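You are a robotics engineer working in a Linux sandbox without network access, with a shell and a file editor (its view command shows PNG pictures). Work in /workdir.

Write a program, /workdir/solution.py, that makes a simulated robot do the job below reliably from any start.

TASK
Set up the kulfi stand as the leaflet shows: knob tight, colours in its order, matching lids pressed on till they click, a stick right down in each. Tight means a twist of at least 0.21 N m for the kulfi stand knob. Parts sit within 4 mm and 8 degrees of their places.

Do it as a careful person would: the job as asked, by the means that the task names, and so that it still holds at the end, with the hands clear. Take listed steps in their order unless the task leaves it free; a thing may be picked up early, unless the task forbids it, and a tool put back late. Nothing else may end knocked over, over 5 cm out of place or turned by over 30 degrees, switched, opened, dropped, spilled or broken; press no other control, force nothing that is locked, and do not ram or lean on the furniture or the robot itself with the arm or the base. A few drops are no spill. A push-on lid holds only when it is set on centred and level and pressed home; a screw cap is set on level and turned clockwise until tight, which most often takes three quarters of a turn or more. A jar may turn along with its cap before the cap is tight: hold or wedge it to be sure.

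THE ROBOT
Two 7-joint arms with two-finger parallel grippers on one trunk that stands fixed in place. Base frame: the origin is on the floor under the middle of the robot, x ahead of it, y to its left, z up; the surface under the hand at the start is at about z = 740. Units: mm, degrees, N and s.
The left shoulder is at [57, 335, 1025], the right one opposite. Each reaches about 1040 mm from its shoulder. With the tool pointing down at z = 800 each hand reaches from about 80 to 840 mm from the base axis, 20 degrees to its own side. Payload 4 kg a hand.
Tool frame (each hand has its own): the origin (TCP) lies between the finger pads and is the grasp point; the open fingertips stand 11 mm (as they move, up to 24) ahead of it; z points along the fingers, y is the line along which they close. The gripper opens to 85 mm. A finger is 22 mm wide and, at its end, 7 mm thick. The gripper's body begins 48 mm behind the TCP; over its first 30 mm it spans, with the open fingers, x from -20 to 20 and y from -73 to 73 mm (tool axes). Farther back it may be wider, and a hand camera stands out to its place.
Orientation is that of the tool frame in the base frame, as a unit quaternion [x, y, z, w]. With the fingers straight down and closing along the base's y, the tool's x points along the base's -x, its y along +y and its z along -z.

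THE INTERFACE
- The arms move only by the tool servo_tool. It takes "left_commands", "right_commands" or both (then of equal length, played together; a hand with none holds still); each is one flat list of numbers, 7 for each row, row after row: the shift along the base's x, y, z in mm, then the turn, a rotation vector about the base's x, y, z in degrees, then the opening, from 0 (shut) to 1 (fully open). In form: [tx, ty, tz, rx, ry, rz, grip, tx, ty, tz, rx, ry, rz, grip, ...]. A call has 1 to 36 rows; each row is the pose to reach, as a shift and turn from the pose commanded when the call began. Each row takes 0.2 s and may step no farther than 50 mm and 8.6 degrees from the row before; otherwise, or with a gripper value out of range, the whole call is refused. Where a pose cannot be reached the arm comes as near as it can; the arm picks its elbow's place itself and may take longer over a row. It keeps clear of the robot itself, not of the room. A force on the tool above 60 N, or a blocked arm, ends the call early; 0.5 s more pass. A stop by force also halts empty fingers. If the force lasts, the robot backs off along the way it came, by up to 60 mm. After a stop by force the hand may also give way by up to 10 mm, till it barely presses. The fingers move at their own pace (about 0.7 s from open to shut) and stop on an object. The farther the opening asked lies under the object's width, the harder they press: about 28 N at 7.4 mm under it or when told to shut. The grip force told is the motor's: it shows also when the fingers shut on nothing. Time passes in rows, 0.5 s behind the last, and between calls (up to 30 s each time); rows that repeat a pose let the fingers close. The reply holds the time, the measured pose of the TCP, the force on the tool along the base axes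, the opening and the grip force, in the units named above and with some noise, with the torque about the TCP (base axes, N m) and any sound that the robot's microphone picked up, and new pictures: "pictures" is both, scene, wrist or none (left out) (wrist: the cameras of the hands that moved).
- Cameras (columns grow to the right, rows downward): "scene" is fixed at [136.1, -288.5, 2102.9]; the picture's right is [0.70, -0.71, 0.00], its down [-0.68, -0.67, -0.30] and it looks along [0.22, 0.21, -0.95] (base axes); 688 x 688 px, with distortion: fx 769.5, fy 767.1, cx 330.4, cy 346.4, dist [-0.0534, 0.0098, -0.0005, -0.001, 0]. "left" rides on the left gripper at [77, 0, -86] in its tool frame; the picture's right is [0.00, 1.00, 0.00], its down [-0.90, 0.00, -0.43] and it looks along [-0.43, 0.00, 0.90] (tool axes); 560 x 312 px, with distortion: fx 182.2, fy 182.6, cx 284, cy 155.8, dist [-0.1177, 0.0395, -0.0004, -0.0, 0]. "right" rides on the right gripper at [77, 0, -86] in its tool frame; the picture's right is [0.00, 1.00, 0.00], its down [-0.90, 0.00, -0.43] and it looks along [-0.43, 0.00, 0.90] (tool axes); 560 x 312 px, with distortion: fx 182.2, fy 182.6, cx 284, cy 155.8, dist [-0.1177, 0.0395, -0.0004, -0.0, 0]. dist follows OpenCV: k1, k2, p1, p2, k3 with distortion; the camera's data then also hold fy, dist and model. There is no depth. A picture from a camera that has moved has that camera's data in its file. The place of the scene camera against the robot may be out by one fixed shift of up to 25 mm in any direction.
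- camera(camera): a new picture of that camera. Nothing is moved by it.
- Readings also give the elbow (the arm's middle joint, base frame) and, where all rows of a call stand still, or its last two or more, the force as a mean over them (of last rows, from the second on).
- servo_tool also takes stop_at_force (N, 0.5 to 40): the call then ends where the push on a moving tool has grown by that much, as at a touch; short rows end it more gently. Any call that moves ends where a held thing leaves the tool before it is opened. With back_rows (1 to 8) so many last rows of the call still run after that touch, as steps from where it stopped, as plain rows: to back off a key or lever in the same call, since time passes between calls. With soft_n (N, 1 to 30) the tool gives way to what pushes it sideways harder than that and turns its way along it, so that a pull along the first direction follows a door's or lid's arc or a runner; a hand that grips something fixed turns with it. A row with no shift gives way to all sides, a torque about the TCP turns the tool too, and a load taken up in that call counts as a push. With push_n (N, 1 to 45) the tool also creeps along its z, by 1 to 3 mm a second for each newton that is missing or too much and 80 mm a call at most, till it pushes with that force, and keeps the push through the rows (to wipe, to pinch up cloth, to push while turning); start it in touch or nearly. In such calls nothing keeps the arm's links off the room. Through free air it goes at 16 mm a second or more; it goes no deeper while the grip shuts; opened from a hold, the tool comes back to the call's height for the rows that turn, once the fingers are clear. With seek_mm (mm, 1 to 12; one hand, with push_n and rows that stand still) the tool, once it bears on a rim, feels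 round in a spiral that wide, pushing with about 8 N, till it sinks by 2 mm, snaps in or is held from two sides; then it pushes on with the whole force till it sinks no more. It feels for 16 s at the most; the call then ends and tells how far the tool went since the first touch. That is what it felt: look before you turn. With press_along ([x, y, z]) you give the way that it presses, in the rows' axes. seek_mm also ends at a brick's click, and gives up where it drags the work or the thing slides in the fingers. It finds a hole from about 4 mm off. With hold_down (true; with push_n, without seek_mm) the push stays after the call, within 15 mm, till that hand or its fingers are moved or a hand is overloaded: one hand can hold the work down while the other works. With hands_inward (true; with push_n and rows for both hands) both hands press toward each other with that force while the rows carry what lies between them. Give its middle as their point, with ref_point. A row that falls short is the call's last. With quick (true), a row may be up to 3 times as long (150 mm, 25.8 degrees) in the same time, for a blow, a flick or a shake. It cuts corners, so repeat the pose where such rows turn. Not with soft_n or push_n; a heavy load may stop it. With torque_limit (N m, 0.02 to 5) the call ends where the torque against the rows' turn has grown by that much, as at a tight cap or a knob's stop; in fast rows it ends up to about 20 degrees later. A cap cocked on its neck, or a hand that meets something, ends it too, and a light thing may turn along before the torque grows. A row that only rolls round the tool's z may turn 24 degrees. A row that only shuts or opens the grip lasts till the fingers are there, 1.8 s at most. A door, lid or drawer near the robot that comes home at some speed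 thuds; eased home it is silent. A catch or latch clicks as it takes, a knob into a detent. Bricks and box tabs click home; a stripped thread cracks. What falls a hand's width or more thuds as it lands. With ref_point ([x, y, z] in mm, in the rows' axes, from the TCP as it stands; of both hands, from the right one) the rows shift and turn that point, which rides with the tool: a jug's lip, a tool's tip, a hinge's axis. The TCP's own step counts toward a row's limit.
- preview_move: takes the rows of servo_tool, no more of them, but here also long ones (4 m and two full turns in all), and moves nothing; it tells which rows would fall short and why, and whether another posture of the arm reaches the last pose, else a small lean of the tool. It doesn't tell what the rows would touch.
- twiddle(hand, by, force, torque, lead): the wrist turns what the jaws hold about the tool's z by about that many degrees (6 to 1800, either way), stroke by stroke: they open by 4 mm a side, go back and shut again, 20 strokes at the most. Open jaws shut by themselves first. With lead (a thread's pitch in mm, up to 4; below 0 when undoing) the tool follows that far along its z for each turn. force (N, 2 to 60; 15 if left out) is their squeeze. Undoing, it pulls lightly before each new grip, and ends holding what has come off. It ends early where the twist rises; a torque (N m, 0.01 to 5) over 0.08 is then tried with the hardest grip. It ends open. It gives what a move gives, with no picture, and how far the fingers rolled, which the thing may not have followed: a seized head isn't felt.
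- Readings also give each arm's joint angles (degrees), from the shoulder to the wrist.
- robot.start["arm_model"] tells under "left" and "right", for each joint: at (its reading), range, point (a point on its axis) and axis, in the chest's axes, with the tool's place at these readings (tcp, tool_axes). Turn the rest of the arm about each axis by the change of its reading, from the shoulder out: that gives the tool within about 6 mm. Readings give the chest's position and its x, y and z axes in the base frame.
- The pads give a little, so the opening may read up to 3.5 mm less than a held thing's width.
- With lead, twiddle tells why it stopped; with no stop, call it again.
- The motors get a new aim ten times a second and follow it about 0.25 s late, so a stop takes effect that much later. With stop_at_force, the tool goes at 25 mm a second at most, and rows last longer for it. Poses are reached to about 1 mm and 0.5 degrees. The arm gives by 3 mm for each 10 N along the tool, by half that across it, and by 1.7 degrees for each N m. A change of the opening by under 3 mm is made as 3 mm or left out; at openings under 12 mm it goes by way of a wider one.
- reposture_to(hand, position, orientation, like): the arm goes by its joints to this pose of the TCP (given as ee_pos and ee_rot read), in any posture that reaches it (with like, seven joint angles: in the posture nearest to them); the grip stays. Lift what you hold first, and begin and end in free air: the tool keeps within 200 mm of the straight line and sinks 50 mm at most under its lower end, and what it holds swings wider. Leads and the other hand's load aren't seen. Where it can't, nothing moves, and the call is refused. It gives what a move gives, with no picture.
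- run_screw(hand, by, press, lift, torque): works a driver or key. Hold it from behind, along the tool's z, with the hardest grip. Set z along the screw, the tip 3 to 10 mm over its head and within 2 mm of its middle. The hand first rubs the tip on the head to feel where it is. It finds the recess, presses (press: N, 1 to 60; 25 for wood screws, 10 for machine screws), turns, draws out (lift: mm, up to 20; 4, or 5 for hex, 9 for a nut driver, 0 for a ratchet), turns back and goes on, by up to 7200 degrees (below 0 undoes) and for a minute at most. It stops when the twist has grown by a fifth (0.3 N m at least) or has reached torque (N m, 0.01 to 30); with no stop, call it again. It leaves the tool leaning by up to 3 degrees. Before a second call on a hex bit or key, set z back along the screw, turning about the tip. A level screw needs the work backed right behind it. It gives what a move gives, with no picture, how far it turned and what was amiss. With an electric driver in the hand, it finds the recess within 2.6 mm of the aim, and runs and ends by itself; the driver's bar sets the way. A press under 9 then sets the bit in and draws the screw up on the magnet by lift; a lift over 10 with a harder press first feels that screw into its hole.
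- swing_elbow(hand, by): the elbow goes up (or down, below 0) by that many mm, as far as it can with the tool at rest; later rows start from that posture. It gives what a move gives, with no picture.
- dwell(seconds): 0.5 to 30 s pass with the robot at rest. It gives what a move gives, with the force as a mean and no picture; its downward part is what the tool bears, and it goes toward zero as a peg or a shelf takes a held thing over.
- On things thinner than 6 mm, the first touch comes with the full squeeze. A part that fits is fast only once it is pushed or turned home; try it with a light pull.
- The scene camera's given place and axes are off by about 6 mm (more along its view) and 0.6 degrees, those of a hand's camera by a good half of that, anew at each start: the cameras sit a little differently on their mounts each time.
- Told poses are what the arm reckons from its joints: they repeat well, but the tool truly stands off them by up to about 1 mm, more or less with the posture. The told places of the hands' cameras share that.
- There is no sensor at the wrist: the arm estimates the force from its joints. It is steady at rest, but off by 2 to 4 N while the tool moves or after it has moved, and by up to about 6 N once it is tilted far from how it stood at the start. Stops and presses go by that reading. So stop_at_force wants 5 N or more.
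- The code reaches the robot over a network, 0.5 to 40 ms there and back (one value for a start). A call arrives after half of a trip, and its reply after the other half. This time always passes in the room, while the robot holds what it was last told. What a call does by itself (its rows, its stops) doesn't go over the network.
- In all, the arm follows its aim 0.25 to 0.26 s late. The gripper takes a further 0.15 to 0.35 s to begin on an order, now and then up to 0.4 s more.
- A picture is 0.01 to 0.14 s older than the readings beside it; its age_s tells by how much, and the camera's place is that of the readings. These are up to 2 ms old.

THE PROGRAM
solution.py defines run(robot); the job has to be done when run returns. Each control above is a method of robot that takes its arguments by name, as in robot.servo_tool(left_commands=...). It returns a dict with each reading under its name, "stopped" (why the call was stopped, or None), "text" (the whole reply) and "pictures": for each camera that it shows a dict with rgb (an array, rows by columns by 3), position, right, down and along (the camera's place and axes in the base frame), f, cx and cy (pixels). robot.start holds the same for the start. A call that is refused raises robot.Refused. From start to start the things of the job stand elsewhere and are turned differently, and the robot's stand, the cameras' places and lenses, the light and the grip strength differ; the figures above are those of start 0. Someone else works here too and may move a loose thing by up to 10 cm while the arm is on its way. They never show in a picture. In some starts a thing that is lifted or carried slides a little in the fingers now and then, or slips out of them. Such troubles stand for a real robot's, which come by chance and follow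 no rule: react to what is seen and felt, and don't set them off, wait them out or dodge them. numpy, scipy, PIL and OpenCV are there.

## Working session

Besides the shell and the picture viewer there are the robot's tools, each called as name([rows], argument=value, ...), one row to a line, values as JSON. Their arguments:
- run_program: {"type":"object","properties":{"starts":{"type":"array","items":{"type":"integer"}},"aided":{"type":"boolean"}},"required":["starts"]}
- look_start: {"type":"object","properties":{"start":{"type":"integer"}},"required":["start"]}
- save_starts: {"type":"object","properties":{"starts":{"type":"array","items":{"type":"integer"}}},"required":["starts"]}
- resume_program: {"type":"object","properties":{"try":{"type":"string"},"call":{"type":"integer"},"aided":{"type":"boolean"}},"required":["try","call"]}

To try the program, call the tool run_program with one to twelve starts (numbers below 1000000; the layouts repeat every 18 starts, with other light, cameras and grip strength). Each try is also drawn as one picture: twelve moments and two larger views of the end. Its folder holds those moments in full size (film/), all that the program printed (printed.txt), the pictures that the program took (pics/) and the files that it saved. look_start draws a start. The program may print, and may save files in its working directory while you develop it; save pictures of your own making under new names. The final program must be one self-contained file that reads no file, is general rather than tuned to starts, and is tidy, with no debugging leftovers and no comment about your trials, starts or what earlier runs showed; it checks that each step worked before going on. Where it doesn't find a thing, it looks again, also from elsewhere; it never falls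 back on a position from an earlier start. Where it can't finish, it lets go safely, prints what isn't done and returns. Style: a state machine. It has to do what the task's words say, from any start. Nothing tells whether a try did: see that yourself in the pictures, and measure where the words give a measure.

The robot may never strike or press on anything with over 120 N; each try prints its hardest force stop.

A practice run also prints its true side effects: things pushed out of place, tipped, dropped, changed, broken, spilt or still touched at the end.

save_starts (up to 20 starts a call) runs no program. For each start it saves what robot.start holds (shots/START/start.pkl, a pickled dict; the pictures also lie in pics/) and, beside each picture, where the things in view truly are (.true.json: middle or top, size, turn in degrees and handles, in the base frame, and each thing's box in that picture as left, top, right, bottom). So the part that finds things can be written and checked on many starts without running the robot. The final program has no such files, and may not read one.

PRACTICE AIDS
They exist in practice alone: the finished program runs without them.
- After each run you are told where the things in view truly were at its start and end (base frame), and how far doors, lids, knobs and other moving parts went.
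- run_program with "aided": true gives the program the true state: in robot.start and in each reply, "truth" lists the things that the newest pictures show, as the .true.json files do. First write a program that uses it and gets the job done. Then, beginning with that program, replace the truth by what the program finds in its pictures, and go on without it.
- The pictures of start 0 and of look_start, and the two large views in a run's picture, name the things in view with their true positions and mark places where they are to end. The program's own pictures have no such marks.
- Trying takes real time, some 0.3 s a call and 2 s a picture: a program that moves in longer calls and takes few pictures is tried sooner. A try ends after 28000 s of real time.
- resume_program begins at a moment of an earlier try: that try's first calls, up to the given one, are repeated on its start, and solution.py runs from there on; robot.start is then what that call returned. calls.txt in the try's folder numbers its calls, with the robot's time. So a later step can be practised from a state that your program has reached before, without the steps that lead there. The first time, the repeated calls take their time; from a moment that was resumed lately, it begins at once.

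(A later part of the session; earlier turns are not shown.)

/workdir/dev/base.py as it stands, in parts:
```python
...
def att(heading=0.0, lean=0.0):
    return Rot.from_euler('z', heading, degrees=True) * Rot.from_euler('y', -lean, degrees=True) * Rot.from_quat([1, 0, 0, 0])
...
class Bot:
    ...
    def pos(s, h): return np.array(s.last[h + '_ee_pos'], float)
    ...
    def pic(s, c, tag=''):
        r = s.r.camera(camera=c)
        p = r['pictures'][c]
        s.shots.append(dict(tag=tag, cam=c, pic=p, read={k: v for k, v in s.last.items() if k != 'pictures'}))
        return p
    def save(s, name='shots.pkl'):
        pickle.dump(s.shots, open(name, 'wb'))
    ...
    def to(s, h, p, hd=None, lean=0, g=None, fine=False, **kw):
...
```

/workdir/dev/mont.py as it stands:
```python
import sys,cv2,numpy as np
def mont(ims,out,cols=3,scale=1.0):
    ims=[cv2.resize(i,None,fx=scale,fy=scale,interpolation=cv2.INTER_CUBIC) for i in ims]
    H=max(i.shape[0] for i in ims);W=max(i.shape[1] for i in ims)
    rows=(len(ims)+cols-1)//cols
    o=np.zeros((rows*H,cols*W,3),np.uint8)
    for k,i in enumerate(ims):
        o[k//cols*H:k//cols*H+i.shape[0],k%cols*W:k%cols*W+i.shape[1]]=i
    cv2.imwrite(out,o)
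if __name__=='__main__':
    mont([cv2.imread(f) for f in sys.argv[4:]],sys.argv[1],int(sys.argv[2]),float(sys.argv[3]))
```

run_program(starts=[0,1,2,3], aided=true)

```text
start 0: the program ran to its end; ended at 52 s after 28 calls; force stops 0; side effects: none; picture: runs/010_start0/film.png
truly, at the start (base frame, mm): kulfi stand middle [540.0, -43.0, 780.0], turned -93.0 degrees; holed kulfi plate middle [541.0, 195.0, 748.0], turned -96.0 degrees; filled kulfi mould middle [353.0, 32.0, 782.0], turned 2.0 degrees; kulfi stick middle [679.0, -265.0, 813.0], turned -118.0 degrees; filled kulfi mould middle [452.0, 352.0, 782.0], turned 150.0 degrees; kulfi stick middle [662.0, -302.0, 813.0], turned -118.0 degrees; filled kulfi mould middle [279.0, 263.0, 782.0], turned 107.0 degrees; kulfi stick middle [642.0, -336.0, 813.0], turned -118.0 degrees; filled kulfi mould middle [352.0, 271.0, 782.0], turned 136.0 degrees; kulfi stick middle [624.0, -372.0, 813.0], turned -118.0 degrees; filled kulfi mould middle [320.0, 168.0, 782.0], turned 44.0 degrees; kulfi stick middle [605.0, -408.0, 813.0], turned -118.0 degrees; filled kulfi mould middle [395.0, 140.0, 782.0], turned 69.0 degrees; kulfi stick middle [585.0, -442.0, 813.0], turned -118.0 degrees; kulfi stand knob middle [391.0, -119.0, 753.0], turned -119.0 degrees; kulfi mould lid middle [343.0, -427.0, 749.0], turned -40.0 degrees
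truly, at the end (base frame, mm): kulfi stand middle [540.0, -43.0, 780.0], turned -93.0 degrees; holed kulfi plate middle [541.0, 195.0, 748.0], turned -96.0 degrees; filled kulfi mould middle [353.0, 32.0, 782.0], turned 2.0 degrees; kulfi stick middle [679.0, -265.0, 813.0], turned -118.0 degrees; filled kulfi mould middle [452.0, 352.0, 782.0], turned 150.0 degrees; kulfi stick middle [662.0, -302.0, 813.0], turned -118.0 degrees; filled kulfi mould middle [279.0, 263.0, 782.0], turned 107.0 degrees; kulfi stick middle [642.0, -336.0, 813.0], turned -118.0 degrees; filled kulfi mould middle [352.0, 271.0, 782.0], turned 136.0 degrees; kulfi stick middle [624.0, -372.0, 813.0], turned -118.0 degrees; filled kulfi mould middle [320.0, 168.0, 782.0], turned 44.0 degrees; kulfi stick middle [605.0, -408.0, 813.0], turned -118.0 degrees; filled kulfi mould middle [395.0, 140.0, 782.0], turned 69.0 degrees; kulfi stick middle [585.0, -442.0, 813.0], turned -118.0 degrees; kulfi stand knob middle [391.0, -119.0, 753.0], turned -119.0 degrees; kulfi mould lid middle [343.0, -427.0, 749.0], turned -40.0 degrees
home t=8.4 l [380.2, 519.9, 1019.8] ypr [29.8  0.1  0. ] F [0.5, -0.3, -0.2] M [0.16, 0.06, 0.02] w 85.2 gf 0.1 stop None {}
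[-38.0, 11.1, -8.6, 99.3, 1.7, 69.8, -0.8]
home t=15.9 r [379.9, -520.5, 1019.8] ypr [-30.1   0.    0. ] F [0.0, 0.2, -0.9] M [0.12, -0.03, -0.09] w 85.2 gf 0.1 stop None {}
[-8.6, 10.9, 27.0, 100.4, -5.3, 69.9, 7.0]
 t=18.7 l [449.8, 261.2, 1019.9] ypr [  0.2 -12.2  -0.1] F [-2.2, 0.0, 2.3] M [0.38, -0.27, 0.07] w 85.2 gf 0.1 stop None {}
[-11.5, 7.0, -26.0, 106.3, 7.3, 55.7, -17.8]
 t=20.6 l [476.4, 5.0, 980.3] ypr [-37.9 -20.    0.2] F [-0.3, 1.3, -1.8] M [0.01, -0.08, 0.01] w 85.2 gf 0.1 stop None {}
[12.6, 24.5, -36.0, 97.1, 23.4, 44.5, -19.8]
 t=24.5 l [530.2, -59.4, 904.9] ypr [57.   0.3 -0.1] F [-0.5, 0.9, 0.1] M [0.05, -0.16, -0.03] w 85.2 gf 0.1 stop None {}
[35.1, 48.0, -9.6, 59.9, 7.2, 72.5, -100.7]
 t=28.1 l [520.1, -27.7, 880.2] ypr [-37.9  -0.3  -0. ] F [0.2, -1.9, 2.1] M [0.42, -0.08, -0.03] w 85.2 gf 0.0 stop None {}
[22.6, 48.9, -31.3, 69.4, 25.0, 68.0, -16.3]
 t=31.2 l [553.4, -28.5, 904.8] ypr [-1.332e+02 -2.000e-01 -1.000e-01] F [-0.4, 0.2, 1.8] M [0.19, -0.1, 0.16] w 85.2 gf 0.0 stop None {}
[16.0, 56.9, -52.1, 58.6, 41.8, 81.1, 74.3]
 t=40.5 r [449.9, -261.0, 1020.4] ypr [ -0.1 -11.8   0.1] F [-0.8, 1.4, 0.8] M [-0.08, -0.13, -0.16] w 85.2 gf 0.0 stop None {}
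[17.2, 5.8, 6.1, 106.7, 2.0, 56.1, -12.2]
 t=42.0 r [471.2, -84.0, 979.3] ypr [ 31.1 -20.   -0.2] F [-0.6, -0.7, 1.4] M [0.19, -0.14, -0.05] w 85.2 gf 0.1 stop None {}
[29.7, 14.3, -1.3, 106.8, 0.8, 38.7, -0.4]
 t=45.9 r [552.5, -58.7, 905.3] ypr [126.1  -0.3   0. ] F [0.0, -0.1, 0.0] M [0.09, -0.11, -0.07] w 85.2 gf 0.0 stop None {}
[17.1, 43.0, -22.1, 72.6, 15.9, 67.4, 86.2]
 t=48.8 r [517.7, -55.8, 880.0] ypr [31.2  0.2  0.3] F [0.1, 1.2, 0.0] M [-0.11, -0.07, -0.08] w 85.2 gf 0.1 stop None {}
[32.1, 38.9, 2.5, 82.2, -2.2, 59.0, 2.2]
 t=51.7 r [531.7, -24.5, 905.2] ypr [-63.5   0.2   0. ] F [-1.4, 1.2, 0.2] M [-0.06, -0.35, -0.13] w 85.2 gf 0.1 stop None {}
[46.5, 42.2, 26.0, 74.0, -18.7, 68.0, -82.9]

start 1: the program ran to its end; ended at 52 s after 28 calls; force stops 0; side effects: none; picture: runs/010_start1/film.png
truly, at the start (base frame, mm): kulfi stand middle [576.0, 39.0, 780.0], turned -95.0 degrees; holed kulfi plate middle [674.0, 364.0, 748.0], turned 9.0 degrees; filled kulfi mould middle [487.0, 317.0, 782.0], turned -163.0 degrees; kulfi stick middle [720.0, -71.0, 813.0], turned -76.0 degrees; filled kulfi mould middle [779.0, 57.0, 782.0], turned -166.0 degrees; kulfi stick middle [732.0, -110.0, 813.0], turned -76.0 degrees; filled kulfi mould middle [420.0, 312.0, 782.0], turned -169.0 degrees; kulfi stick middle [740.0, -149.0, 813.0], turned -76.0 degrees; filled kulfi mould middle [440.0, 404.0, 782.0], turned -18.0 degrees; kulfi stick middle [752.0, -188.0, 813.0], turned -76.0 degrees; filled kulfi mould middle [521.0, 201.0, 782.0], turned -128.0 degrees; kulfi stick middle [761.0, -227.0, 813.0], turned -76.0 degrees; filled kulfi mould middle [434.0, 163.0, 782.0], turned -3.0 degrees; kulfi stick middle [769.0, -265.0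, 813.0], turned -76.0 degrees; kulfi stand knob middle [408.0, -47.0, 753.0], turned -126.0 degrees; kulfi mould lid middle [448.0, -268.0, 749.0], turned -164.0 degrees
truly, at the end (base frame, mm): kulfi stand middle [576.0, 39.0, 780.0], turned -95.0 degrees; holed kulfi plate middle [674.0, 364.0, 748.0], turned 9.0 degrees; filled kulfi mould middle [487.0, 317.0, 782.0], turned -163.0 degrees; kulfi stick middle [720.0, -71.0, 813.0], turned -76.0 degrees; filled kulfi mould middle [779.0, 57.0, 782.0], turned -166.0 degrees; kulfi stick middle [732.0, -110.0, 813.0], turned -76.0 degrees; filled kulfi mould middle [420.0, 312.0, 782.0], turned -169.0 degrees; kulfi stick middle [740.0, -149.0, 813.0], turned -76.0 degrees; filled kulfi mould middle [440.0, 404.0, 782.0], turned -18.0 degrees; kulfi stick middle [752.0, -188.0, 813.0], turned -76.0 degrees; filled kulfi mould middle [521.0, 201.0, 782.0], turned -128.0 degrees; kulfi stick middle [761.0, -227.0, 813.0], turned -76.0 degrees; filled kulfi mould middle [434.0, 163.0, 782.0], turned -3.0 degrees; kulfi stick middle [769.0, -265.0, 813.0], turned -76.0 degrees; kulfi stand knob middle [408.0, -47.0, 753.0], turned -126.0 degrees; kulfi mould lid middle [448.0, -268.0, 749.0], turned -164.0 degrees
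home t=8.4 l [379.5, 520.4, 1019.9] ypr [30.1  0.  -0.1] F [0.5, 0.7, 0.2] M [0.02, -0.02, -0.06] w 85.1 gf 0.1 stop None {}
[-36.2, 10.8, -6.1, 99.6, 1.1, 69.7, -0.3]
home t=15.9 r [379.9, -520.1, 1020.0] ypr [-30.2  -0.   -0.1] F [0.4, 0.4, -0.6] M [-0.17, -0.02, 0.06] w 85.1 gf 0.1 stop None {}
[-6.8, 10.9, 29.1, 100.5, -5.5, 70.0, 7.1]
 t=18.2 l [450.3, 259.4, 1019.3] ypr [  0.  -11.9  -0.2] F [0.1, 0.9, -0.1] M [-0.06, 0.02, -0.02] w 85.1 gf 0.1 stop None {}
[-9.5, 7.2, -23.8, 106.1, 6.7, 55.9, -17.1]
 t=20.5 l [506.5, 79.1, 980.2] ypr [-29.6 -19.9   0.3] F [0.3, 1.5, 0.3] M [-0.11, 0.12, -0.17] w 85.1 gf 0.1 stop None {}
[4.8, 21.8, -33.4, 100.0, 20.1, 42.8, -17.1]
 t=23.7 l [567.6, 20.8, 905.1] ypr [65.1 -0.5  0.1] F [0.2, 1.4, -0.4] M [-0.33, 0.09, 0.17] w 85.1 gf 0.0 stop None {}
[28.0, 45.7, -7.3, 64.1, 5.9, 70.6, -100.1]
 t=27.6 l [554.4, 51.0, 880.1] ypr [-29.5   0.3  -0.2] F [0.8, 0.7, -0.1] M [-0.05, 0.13, -0.08] w 85.1 gf 0.1 stop None {}
[14.1, 47.1, -30.0, 72.7, 23.2, 66.5, -15.7]
 t=30.6 l [586.9, 55.3, 905.0] ypr [-125.     0.2    0.2] F [-1.9, 0.9, -1.0] M [-0.2, -0.27, 0.04] w 85.1 gf 0.1 stop None {}
[6.4, 54.3, -50.6, 63.8, 40.0, 78.1, 73.6]
 t=39.5 r [450.2, -261.2, 1020.2] ypr [  0.2 -12.   -0. ] F [-0.8, -0.7, -0.1] M [-0.11, -0.25, -0.05] w 85.1 gf 0.1 stop None {}
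[18.8, 5.6, 8.0, 107.0, 1.8, 55.6, -11.7]
 t=41.5 r [511.4, -7.1, 980.5] ypr [ 35.5 -19.8   0.2] F [0.5, -0.4, 0.7] M [0.1, 0.03, -0.05] w 85.1 gf 0.0 stop None {}
[33.1, 23.7, -3.2, 92.5, 1.8, 44.1, -1.3]
 t=45.4 r [589.0, 24.4, 905.5] ypr [131.   -0.4  -0.2] F [0.1, 0.8, -0.1] M [-0.05, -0.09, -0.01] w 85.1 gf 0.1 stop None {}
[24.7, 53.8, -23.9, 50.8, 19.1, 78.3, 87.7]
 t=48.6 r [555.6, 24.2, 879.2] ypr [35.7  0.1  0.3] F [-0.4, 0.6, 0.8] M [-0.15, -0.32, 0.01] w 85.1 gf 0.0 stop None {}
[33.8, 48.9, -3.3, 62.2, 2.3, 69.0, -1.1]
 t=51.5 r [565.6, 57.1, 904.7] ypr [-59.3   0.1  -0.3] F [-0.6, -0.9, 0.1] M [0.26, -0.36, -0.03] w 85.1 gf 0.2 stop None {}
[44.1, 52.4, 17.9, 51.2, -14.5, 78.5, -89.3]

start 2: the program ran to its end; ended at 53 s after 28 calls; force stops 0; side effects: none; picture: runs/010_start2/film.png
truly, at the start (base frame, mm): kulfi stand middle [603.0, -18.0, 780.0], turned -90.0 degrees; holed kulfi plate middle [718.0, 204.0, 748.0], turned 176.0 degrees; filled kulfi mould middle [414.0, 174.0, 782.0], turned -176.0 degrees; kulfi stick middle [681.0, -160.0, 813.0], turned -72.0 degrees; filled kulfi mould middle [533.0, 205.0, 782.0], turned -89.0 degrees; kulfi stick middle [695.0, -198.0, 813.0], turned -72.0 degrees; filled kulfi mould middle [491.0, 385.0, 782.0], turned -24.0 degrees; kulfi stick middle [706.0, -236.0, 813.0], turned -72.0 degrees; filled kulfi mould middle [464.0, 72.0, 782.0], turned 143.0 degrees; kulfi stick middle [720.0, -274.0, 813.0], turned -72.0 degrees; filled kulfi mould middle [418.0, -80.0, 782.0], turned 93.0 degrees; kulfi stick middle [733.0, -312.0, 813.0], turned -72.0 degrees; filled kulfi mould middle [386.0, -215.0, 782.0], turned -147.0 degrees; kulfi stick middle [743.0, -350.0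, 813.0], turned -72.0 degrees; kulfi stand knob middle [475.0, -99.0, 753.0], turned -80.0 degrees; kulfi mould lid middle [449.0, -313.0, 749.0], turned -73.0 degrees
truly, at the end (base frame, mm): kulfi stand middle [603.0, -18.0, 780.0], turned -90.0 degrees; holed kulfi plate middle [718.0, 204.0, 748.0], turned 176.0 degrees; filled kulfi mould middle [414.0, 174.0, 782.0], turned -176.0 degrees; kulfi stick middle [681.0, -160.0, 813.0], turned -72.0 degrees; filled kulfi mould middle [533.0, 205.0, 782.0], turned -89.0 degrees; kulfi stick middle [695.0, -198.0, 813.0], turned -72.0 degrees; filled kulfi mould middle [491.0, 385.0, 782.0], turned -24.0 degrees; kulfi stick middle [706.0, -236.0, 813.0], turned -72.0 degrees; filled kulfi mould middle [464.0, 72.0, 782.0], turned 143.0 degrees; kulfi stick middle [720.0, -274.0, 813.0], turned -72.0 degrees; filled kulfi mould middle [418.0, -80.0, 782.0], turned 93.0 degrees; kulfi stick middle [733.0, -312.0, 813.0], turned -72.0 degrees; filled kulfi mould middle [386.0, -215.0, 782.0], turned -147.0 degrees; kulfi stick middle [743.0, -350.0, 813.0], turned -72.0 degrees; kulfi stand knob middle [475.0, -99.0, 753.0], turned -80.0 degrees; kulfi mould lid middle [479.0, -176.0, 749.0], turned -89.0 degrees
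home t=7.9 l [380.2, 520.0, 1020.6] ypr [29.8 -0.1 -0. ] F [1.2, 1.2, -1.9] M [-0.16, 0.18, -0.02] w 85.2 gf 0.0 stop None {}
[-35.9, 10.7, -6.0, 99.6, 1.2, 69.7, -0.3]
home t=15.6 r [379.7, -520.5, 1020.1] ypr [-30.1  -0.1   0.1] F [1.8, -0.1, 1.2] M [0.06, 0.25, 0.03] w 85.2 gf 0.0 stop None {}
[-8.5, 10.7, 27.2, 100.5, -5.3, 69.9, 6.9]
 t=18.0 l [449.9, 259.9, 1019.3] ypr [  0.2 -11.9   0.1] F [0.2, -0.4, -0.9] M [-0.05, 0.0, -0.06] w 85.2 gf 0.1 stop None {}
[-9.2, 7.2, -23.7, 106.1, 7.1, 56.0, -17.7]
 t=20.7 l [535.3, 25.8, 980.1] ypr [-32.7 -19.9  -0. ] F [-1.9, 1.2, -1.9] M [-0.32, -0.34, -0.09] w 85.2 gf 0.1 stop None {}
[11.0, 28.5, -32.5, 90.1, 22.7, 47.0, -18.0]
 t=24.6 l [593.8, -36.2, 905.5] ypr [61.7 -0.1 -0.2] F [1.7, 1.6, -1.3] M [-0.18, 0.32, -0.03] w 85.2 gf 0.1 stop None {}
[31.8, 53.7, -7.2, 47.5, 6.0, 78.8, -98.9]
 t=27.6 l [582.4, -3.8, 880.0] ypr [-32.5   0.1   0.1] F [0.5, 1.2, 0.0] M [-0.14, 0.12, 0.01] w 85.2 gf 0.1 stop None {}
[21.2, 53.4, -27.4, 58.1, 22.8, 73.4, -12.8]
 t=30.6 l [614.7, -2.3, 904.6] ypr [-1.28e+02  1.00e-01  1.00e-01] F [0.5, 1.7, 0.7] M [-0.3, 0.12, -0.04] w 85.2 gf 0.1 stop None {}
[16.7, 59.7, -45.0, 46.5, 37.9, 84.5, 80.4]
 t=40.6 r [450.5, -260.6, 1019.5] ypr [  0.2 -11.9  -0. ] F [1.5, -2.4, 1.3] M [0.28, 0.32, 0.08] w 85.2 gf 0.1 stop None {}
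[17.3, 5.8, 6.1, 106.8, 2.0, 55.8, -11.9]
 t=42.5 r [532.8, -58.0, 980.3] ypr [ 29.9 -20.    0. ] F [1.2, 1.4, 1.5] M [-0.19, 0.17, -0.05] w 85.2 gf 0.0 stop None {}
[29.1, 22.3, -0.8, 94.8, 0.4, 42.9, -0.1]
 t=46.4 r [615.0, -34.1, 905.4] ypr [ 1.251e+02 -1.000e-01 -2.000e-01] F [2.8, -0.6, 1.8] M [0.07, 0.46, -0.05] w 85.2 gf 0.1 stop None {}
[19.4, 52.2, -21.8, 53.6, 17.5, 76.6, 87.9]
 t=49.4 r [581.2, -29.9, 880.5] ypr [30.3  0.4  0.5] F [2.4, -0.4, 0.6] M [0.01, 0.38, 0.03] w 85.2 gf 0.1 stop None {}
[29.1, 47.8, -1.1, 64.2, 0.4, 68.3, 0.3]
 t=52.6 r [594.5, -0.1, 903.9] ypr [-64.7  -0.2  -0.1] F [1.6, 0.5, 0.6] M [-0.04, 0.26, -0.01] w 85.2 gf 0.1 stop None {}
[40.0, 51.1, 20.6, 54.6, -16.1, 76.9, -87.6]

start 3: the program ran to its end; ended at 51 s after 28 calls; force stops 0; side effects: none; picture: runs/010_start3/film.png
truly, at the start (base frame, mm): kulfi stand middle [512.0, -76.0, 780.0], turned -92.0 degrees; holed kulfi plate middle [566.0, 153.0, 748.0], turned -75.0 degrees; filled kulfi mould middle [355.0, 80.0, 782.0], turned -106.0 degrees; kulfi stick middle [617.0, -269.0, 813.0], turned -86.0 degrees; filled kulfi mould middle [314.0, -60.0, 782.0], turned 16.0 degrees; kulfi stick middle [621.0, -309.0, 813.0], turned -86.0 degrees; filled kulfi mould middle [473.0, 308.0, 782.0], turned 93.0 degrees; kulfi stick middle [623.0, -349.0, 813.0], turned -86.0 degrees; filled kulfi mould middle [406.0, 164.0, 782.0], turned 86.0 degrees; kulfi stick middle [628.0, -389.0, 813.0], turned -86.0 degrees; filled kulfi mould middle [360.0, 285.0, 782.0], turned 90.0 degrees; kulfi stick middle [631.0, -429.0, 813.0], turned -86.0 degrees; filled kulfi mould middle [339.0, 181.0, 782.0], turned 96.0 degrees; kulfi stick middle [632.0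, -468.0, 813.0], turned -86.0 degrees; kulfi stand knob middle [380.0, -175.0, 753.0], turned 11.0 degrees; kulfi mould lid middle [412.0, -453.0, 749.0], turned -14.0 degrees
truly, at the end (base frame, mm): kulfi stand middle [512.0, -76.0, 780.0], turned -92.0 degrees; holed kulfi plate middle [566.0, 153.0, 748.0], turned -75.0 degrees; filled kulfi mould middle [355.0, 80.0, 782.0], turned -106.0 degrees; kulfi stick middle [617.0, -269.0, 813.0], turned -86.0 degrees; filled kulfi mould middle [314.0, -60.0, 782.0], turned 16.0 degrees; kulfi stick middle [621.0, -309.0, 813.0], turned -86.0 degrees; filled kulfi mould middle [473.0, 308.0, 782.0], turned 93.0 degrees; kulfi stick middle [623.0, -349.0, 813.0], turned -86.0 degrees; filled kulfi mould middle [406.0, 164.0, 782.0], turned 86.0 degrees; kulfi stick middle [628.0, -389.0, 813.0], turned -86.0 degrees; filled kulfi mould middle [360.0, 285.0, 782.0], turned 90.0 degrees; kulfi stick middle [631.0, -429.0, 813.0], turned -86.0 degrees; filled kulfi mould middle [339.0, 181.0, 782.0], turned 96.0 degrees; kulfi stick middle [632.0, -468.0, 813.0], turned -86.0 degrees; kulfi stand knob middle [380.0, -175.0, 753.0], turned 11.0 degrees; kulfi mould lid middle [412.0, -453.0, 749.0], turned -14.0 degrees
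home t=8.2 l [379.8, 520.4, 1020.5] ypr [30.1  0.2  0.1] F [0.6, -0.9, 3.2] M [0.08, 0.18, 0.03] w 85.3 gf 0.0 stop None {}
[-36.2, 10.9, -6.3, 99.3, 1.2, 70.0, -0.5]
home t=15.7 r [380.0, -520.4, 1020.0] ypr [-29.9   0.2  -0.2] F [0.3, -0.2, -1.1] M [0.14, 0.15, -0.12] w 85.3 gf 0.0 stop None {}
[-7.1, 11.1, 28.7, 100.2, -5.4, 70.3, 7.4]
 t=18.5 l [450.5, 261.2, 1019.7] ypr [  0.  -12.2  -0.3] F [0.6, 2.0, 1.4] M [0.06, 0.16, 0.16] w 85.3 gf 0.1 stop None {}
[-10.0, 6.9, -24.0, 106.4, 6.5, 55.5, -16.6]
 t=20.7 l [452.3, -23.5, 979.7] ypr [-42.2 -19.9   0.6] F [2.2, 1.4, 1.7] M [-0.26, 0.48, -0.03] w 85.3 gf 0.1 stop None {}
[16.7, 24.6, -36.4, 97.0, 24.4, 44.8, -20.6]
 t=23.9 l [500.1, -91.6, 905.8] ypr [53.3  0.  -0.3] F [-0.3, 1.2, 2.3] M [-0.25, -0.12, 0.16] w 85.3 gf 0.0 stop None {}
[39.2, 47.7, -10.0, 60.3, 7.8, 72.3, -101.6]
 t=27.6 l [493.3, -59.7, 879.8] ypr [-42.3  -0.3  -0. ] F [0.6, 1.5, 0.8] M [-0.43, 0.01, 0.14] w 85.3 gf 0.0 stop None {}
[25.8, 49.4, -33.5, 69.5, 26.8, 68.3, -17.2]
 t=30.6 l [526.4, -62.7, 905.0] ypr [-1.375e+02 -0.000e+00  1.000e-01] F [-0.1, 1.4, 1.2] M [-0.3, 0.03, 0.1] w 85.3 gf 0.2 stop None {}
[19.7, 57.1, -53.1, 58.9, 42.7, 81.2, 73.9]
 t=40.2 r [450.0, -261.2, 1019.8] ypr [ -0.4 -12.2   0.4] F [-0.9, -0.6, 0.1] M [0.2, -0.18, -0.01] w 85.3 gf 0.1 stop None {}
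[18.4, 5.5, 7.7, 107.3, 1.5, 55.2, -11.9]
 t=41.6 r [442.3, -114.9, 980.6] ypr [ 29.7 -20.1  -0.5] F [-0.4, -1.3, -0.4] M [0.37, -0.22, 0.14] w 85.3 gf 0.1 stop None {}
[26.9, 9.3, -2.9, 113.3, 1.6, 37.4, -1.1]
 t=44.8 r [523.3, -92.3, 904.7] ypr [ 1.247e+02 -1.000e-01  3.000e-01] F [-0.3, -2.3, 0.8] M [0.33, -0.07, 0.13] w 85.3 gf 0.1 stop None {}
[16.0, 37.6, -18.7, 82.3, 12.5, 62.5, 87.8]
 t=48.5 r [491.0, -87.9, 879.9] ypr [29.9  0.2  0.2] F [-0.4, -1.8, -0.4] M [0.42, -0.02, 0.05] w 85.3 gf 0.0 stop None {}
[32.1, 34.5, 4.8, 90.8, -3.6, 55.0, 3.9]
 t=51.4 r [502.8, -58.1, 904.7] ypr [-65.7   0.    0. ] F [-0.2, -1.6, 0.7] M [0.22, 0.02, -0.05] w 85.3 gf 0.1 stop None {}
[49.3, 37.6, 30.4, 84.4, -20.2, 63.5, -80.8]
```

```bash
cd /workdir; ls -la --time-style=full-iso runs/*/printed.txt | tail -6
```

```text
-rw-r--r-- 1 agent agent  8443 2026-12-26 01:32:07.318309325 +0000 runs/008_start6/printed.txt
-rw-r--r-- 1 agent agent  3360 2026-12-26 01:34:52.414302272 +0000 runs/009_start6/printed.txt
-rw-r--r-- 1 agent agent  2040 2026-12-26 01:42:04.098283830 +0000 runs/010_start0/printed.txt
-rw-r--r-- 1 agent agent  2021 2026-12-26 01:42:03.346283862 +0000 runs/010_start1/printed.txt
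-rw-r--r-- 1 agent agent  2037 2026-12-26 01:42:05.170283784 +0000 runs/010_start2/printed.txt
-rw-r--r-- 1 agent agent  2050 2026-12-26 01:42:04.238283824 +0000 runs/010_start3/printed.txt
```

```bash
cd /workdir; python3 - <<'E'
import pickle,cv2,sys
sys.path.insert(0,'dev')
from mont import mont
ims=[];sc=[]
for r in range(4):
    S=pickle.load(open(f'runs/010_start{r}/shots.pkl','rb'))
    sc.append(S[0]['pic']['rgb'][:,:,::-1])
    for i in (3,8,4): ims.append(S[i]['pic']['rgb'][:,:,::-1])
mont(ims,'v/a.png',3); mont(sc,'v/b.png',2)
E
```

```text
(no output)
```

View /workdir/v/a.png

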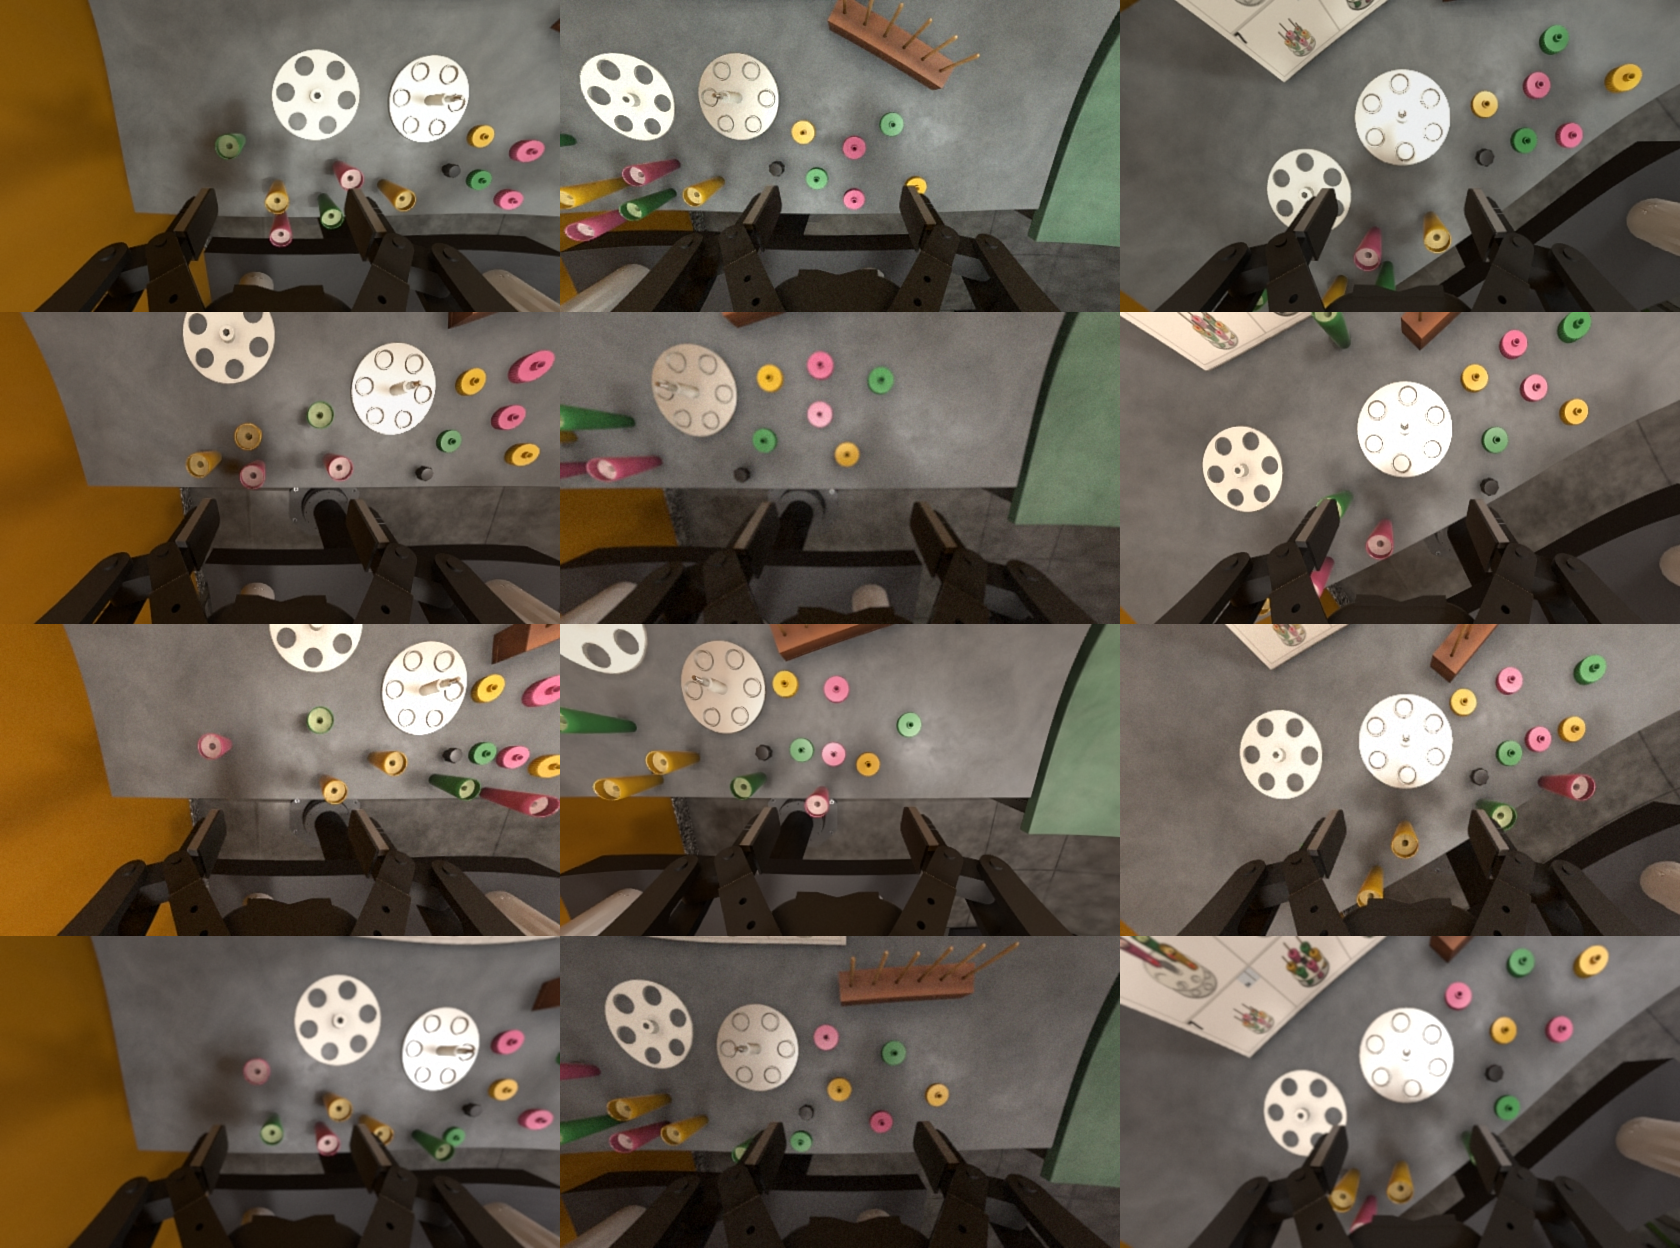

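View /workdir/v/b.png

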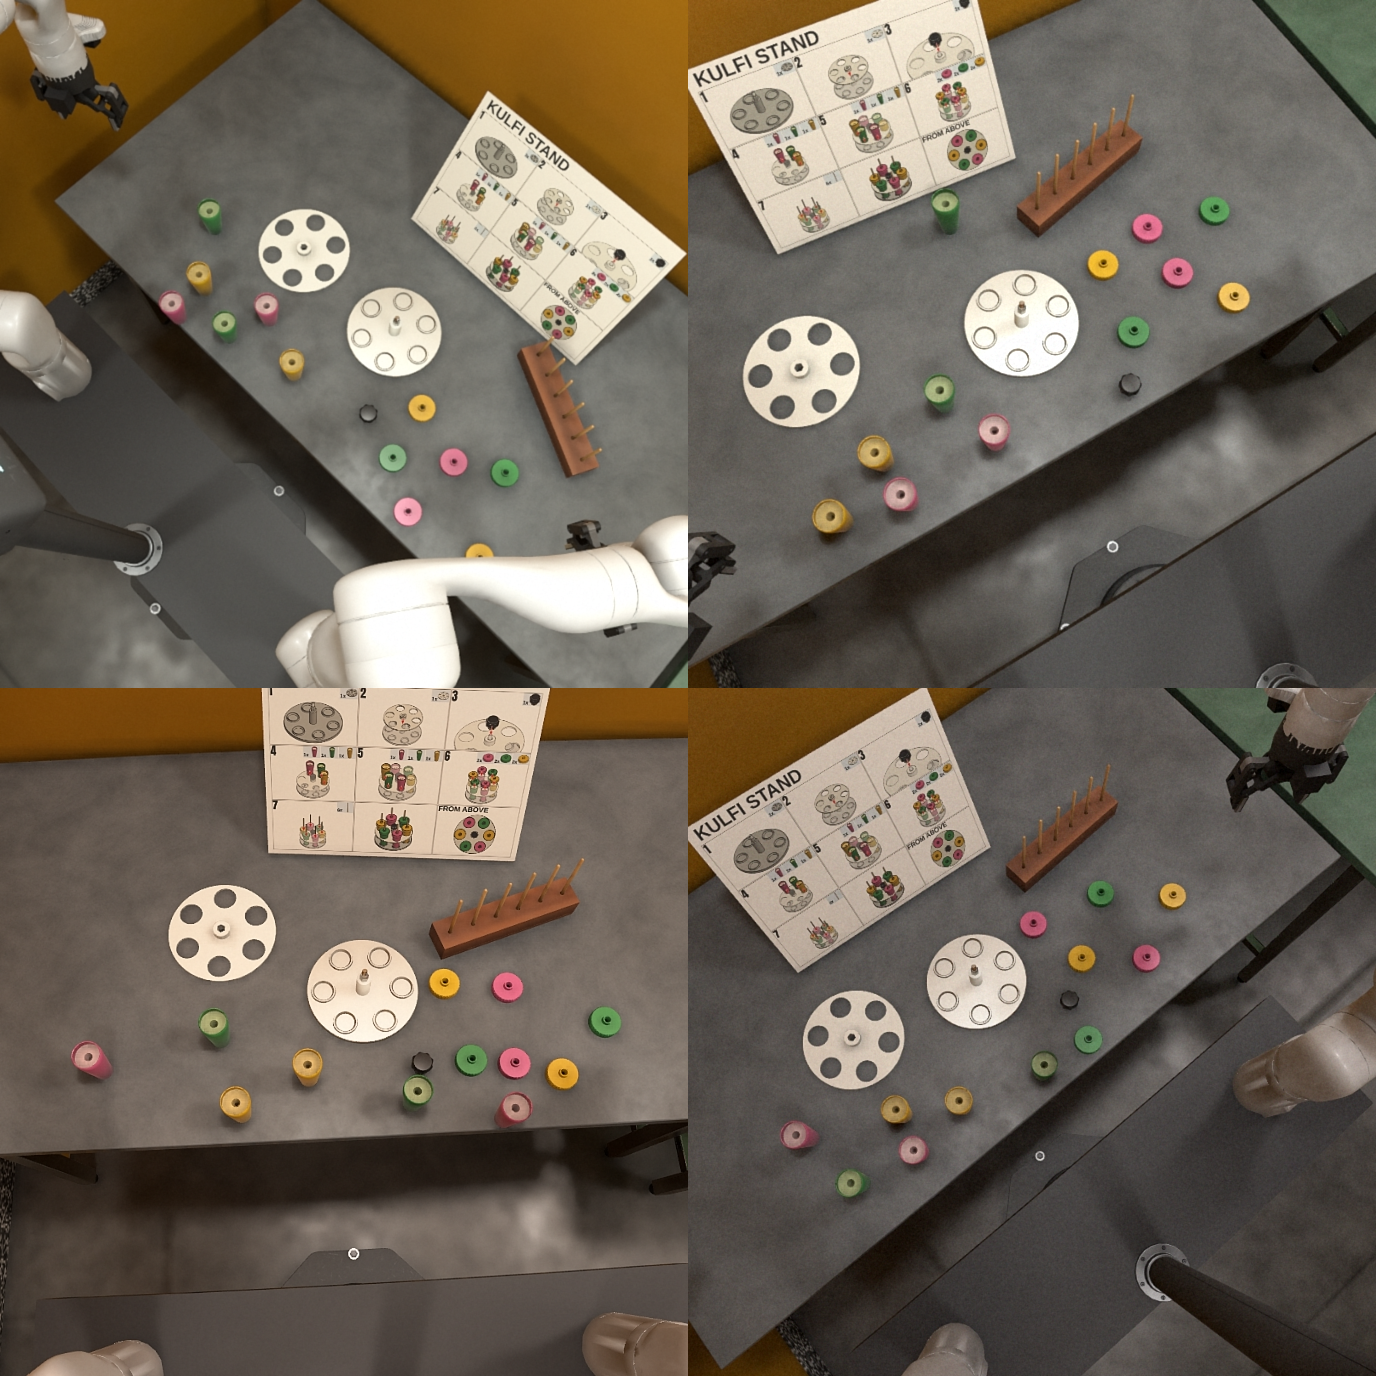

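```bash
cd /workdir; cat > dev/e7.py <<'E'
def run(robot):
    b = Bot(robot)
    b.show = lambda *a: None
    for h in ('left', 'right'):
        sg = 1 if h == 'left' else -1
        b.last = robot.reposture_to(hand=h, position=[380, sg * 560, 1020], orientation=list(att(sg * 30).as_quat()), like=[-sg * 30, 20, 0, 95, 0, 70, 0])
    b.pic('scene', 'park'); tr = robot.camera(camera='scene')
    T = list(tr['truth'] if 'truth' in tr else b.last['truth'])
    pick = lambda n: [t['centre'] for t in T if t['name'] == n]
    S = pick('kulfi stand')[0]
    b.shots[-1]['truth'] = T
    def above(h, P, z, tag, lean=0):
        sg = 1 if h == 'left' else -1
        az = math.degrees(math.atan2(P[1] - sg * 335, P[0] - 57))
        R = att(az, lean); off = R.apply([77, 0, -86])
        b.to(h, np.array([P[0] - off[0], P[1] - off[1], z]), az, lean); b.pic(h, tag)
        return az
    for h, sg in (('left', 1), ('right', -1)):
        az = math.degrees(math.atan2(S[1] - sg * 335, S[0] - 57))
        b.to(h, np.array([480, sg * 330, 1080.]), sg * 0, 22); b.pic(h, 'survey')
        b.to(h, np.array([480, sg * 60, 1080.]), sg * 0, 22); b.pic(h, 'survey')
        for dh, z, back, lean in ((0, 980, 20, 20), (95, 915, 30, 0), (0, 915, 70, 0), (-95, 915, 30, 0)):
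            hd = az + dh; e = np.array([math.cos(math.radians(hd)), math.sin(math.radians(hd)), 0])
            b.to(h, np.array([S[0], S[1], z]) - back * e - (60 * e if lean else 0), hd, lean); b.pic(h, 'cal')
        b.to(h, b.pos(h) + [0, 0, 20], az)
        if h == 'left':
            above(h, pick('kulfi stand knob')[0], 905, 'knob')
            above(h, pick('holed kulfi plate')[0], 905, 'plate')
            for P in pick('filled kulfi mould')[:2]: above(h, P, 905, 'mould')
            b.to(h, np.array([380, 560, 1020.]), 30)
        else:
            above(h, pick('kulfi stand knob')[0], 905, 'knob')
            for P in pick('kulfi mould lid')[:1]: above(h, P, 905, 'lid')
            st = np.array(pick('kulfi stick')); above(h, st.mean(0), 950, 'rack', 15)
            P = st[1]; az = math.degrees(math.atan2(P[1] + 335, P[0] - 57))
            b.to(h, np.array([P[0], P[1], 920.]), az, 15, g=24 / 85); b.pic(h, 'stick')
    b.save()
E
cd dev; cat base.py e7.py > ../solution.py
```

```text
(no output)
```

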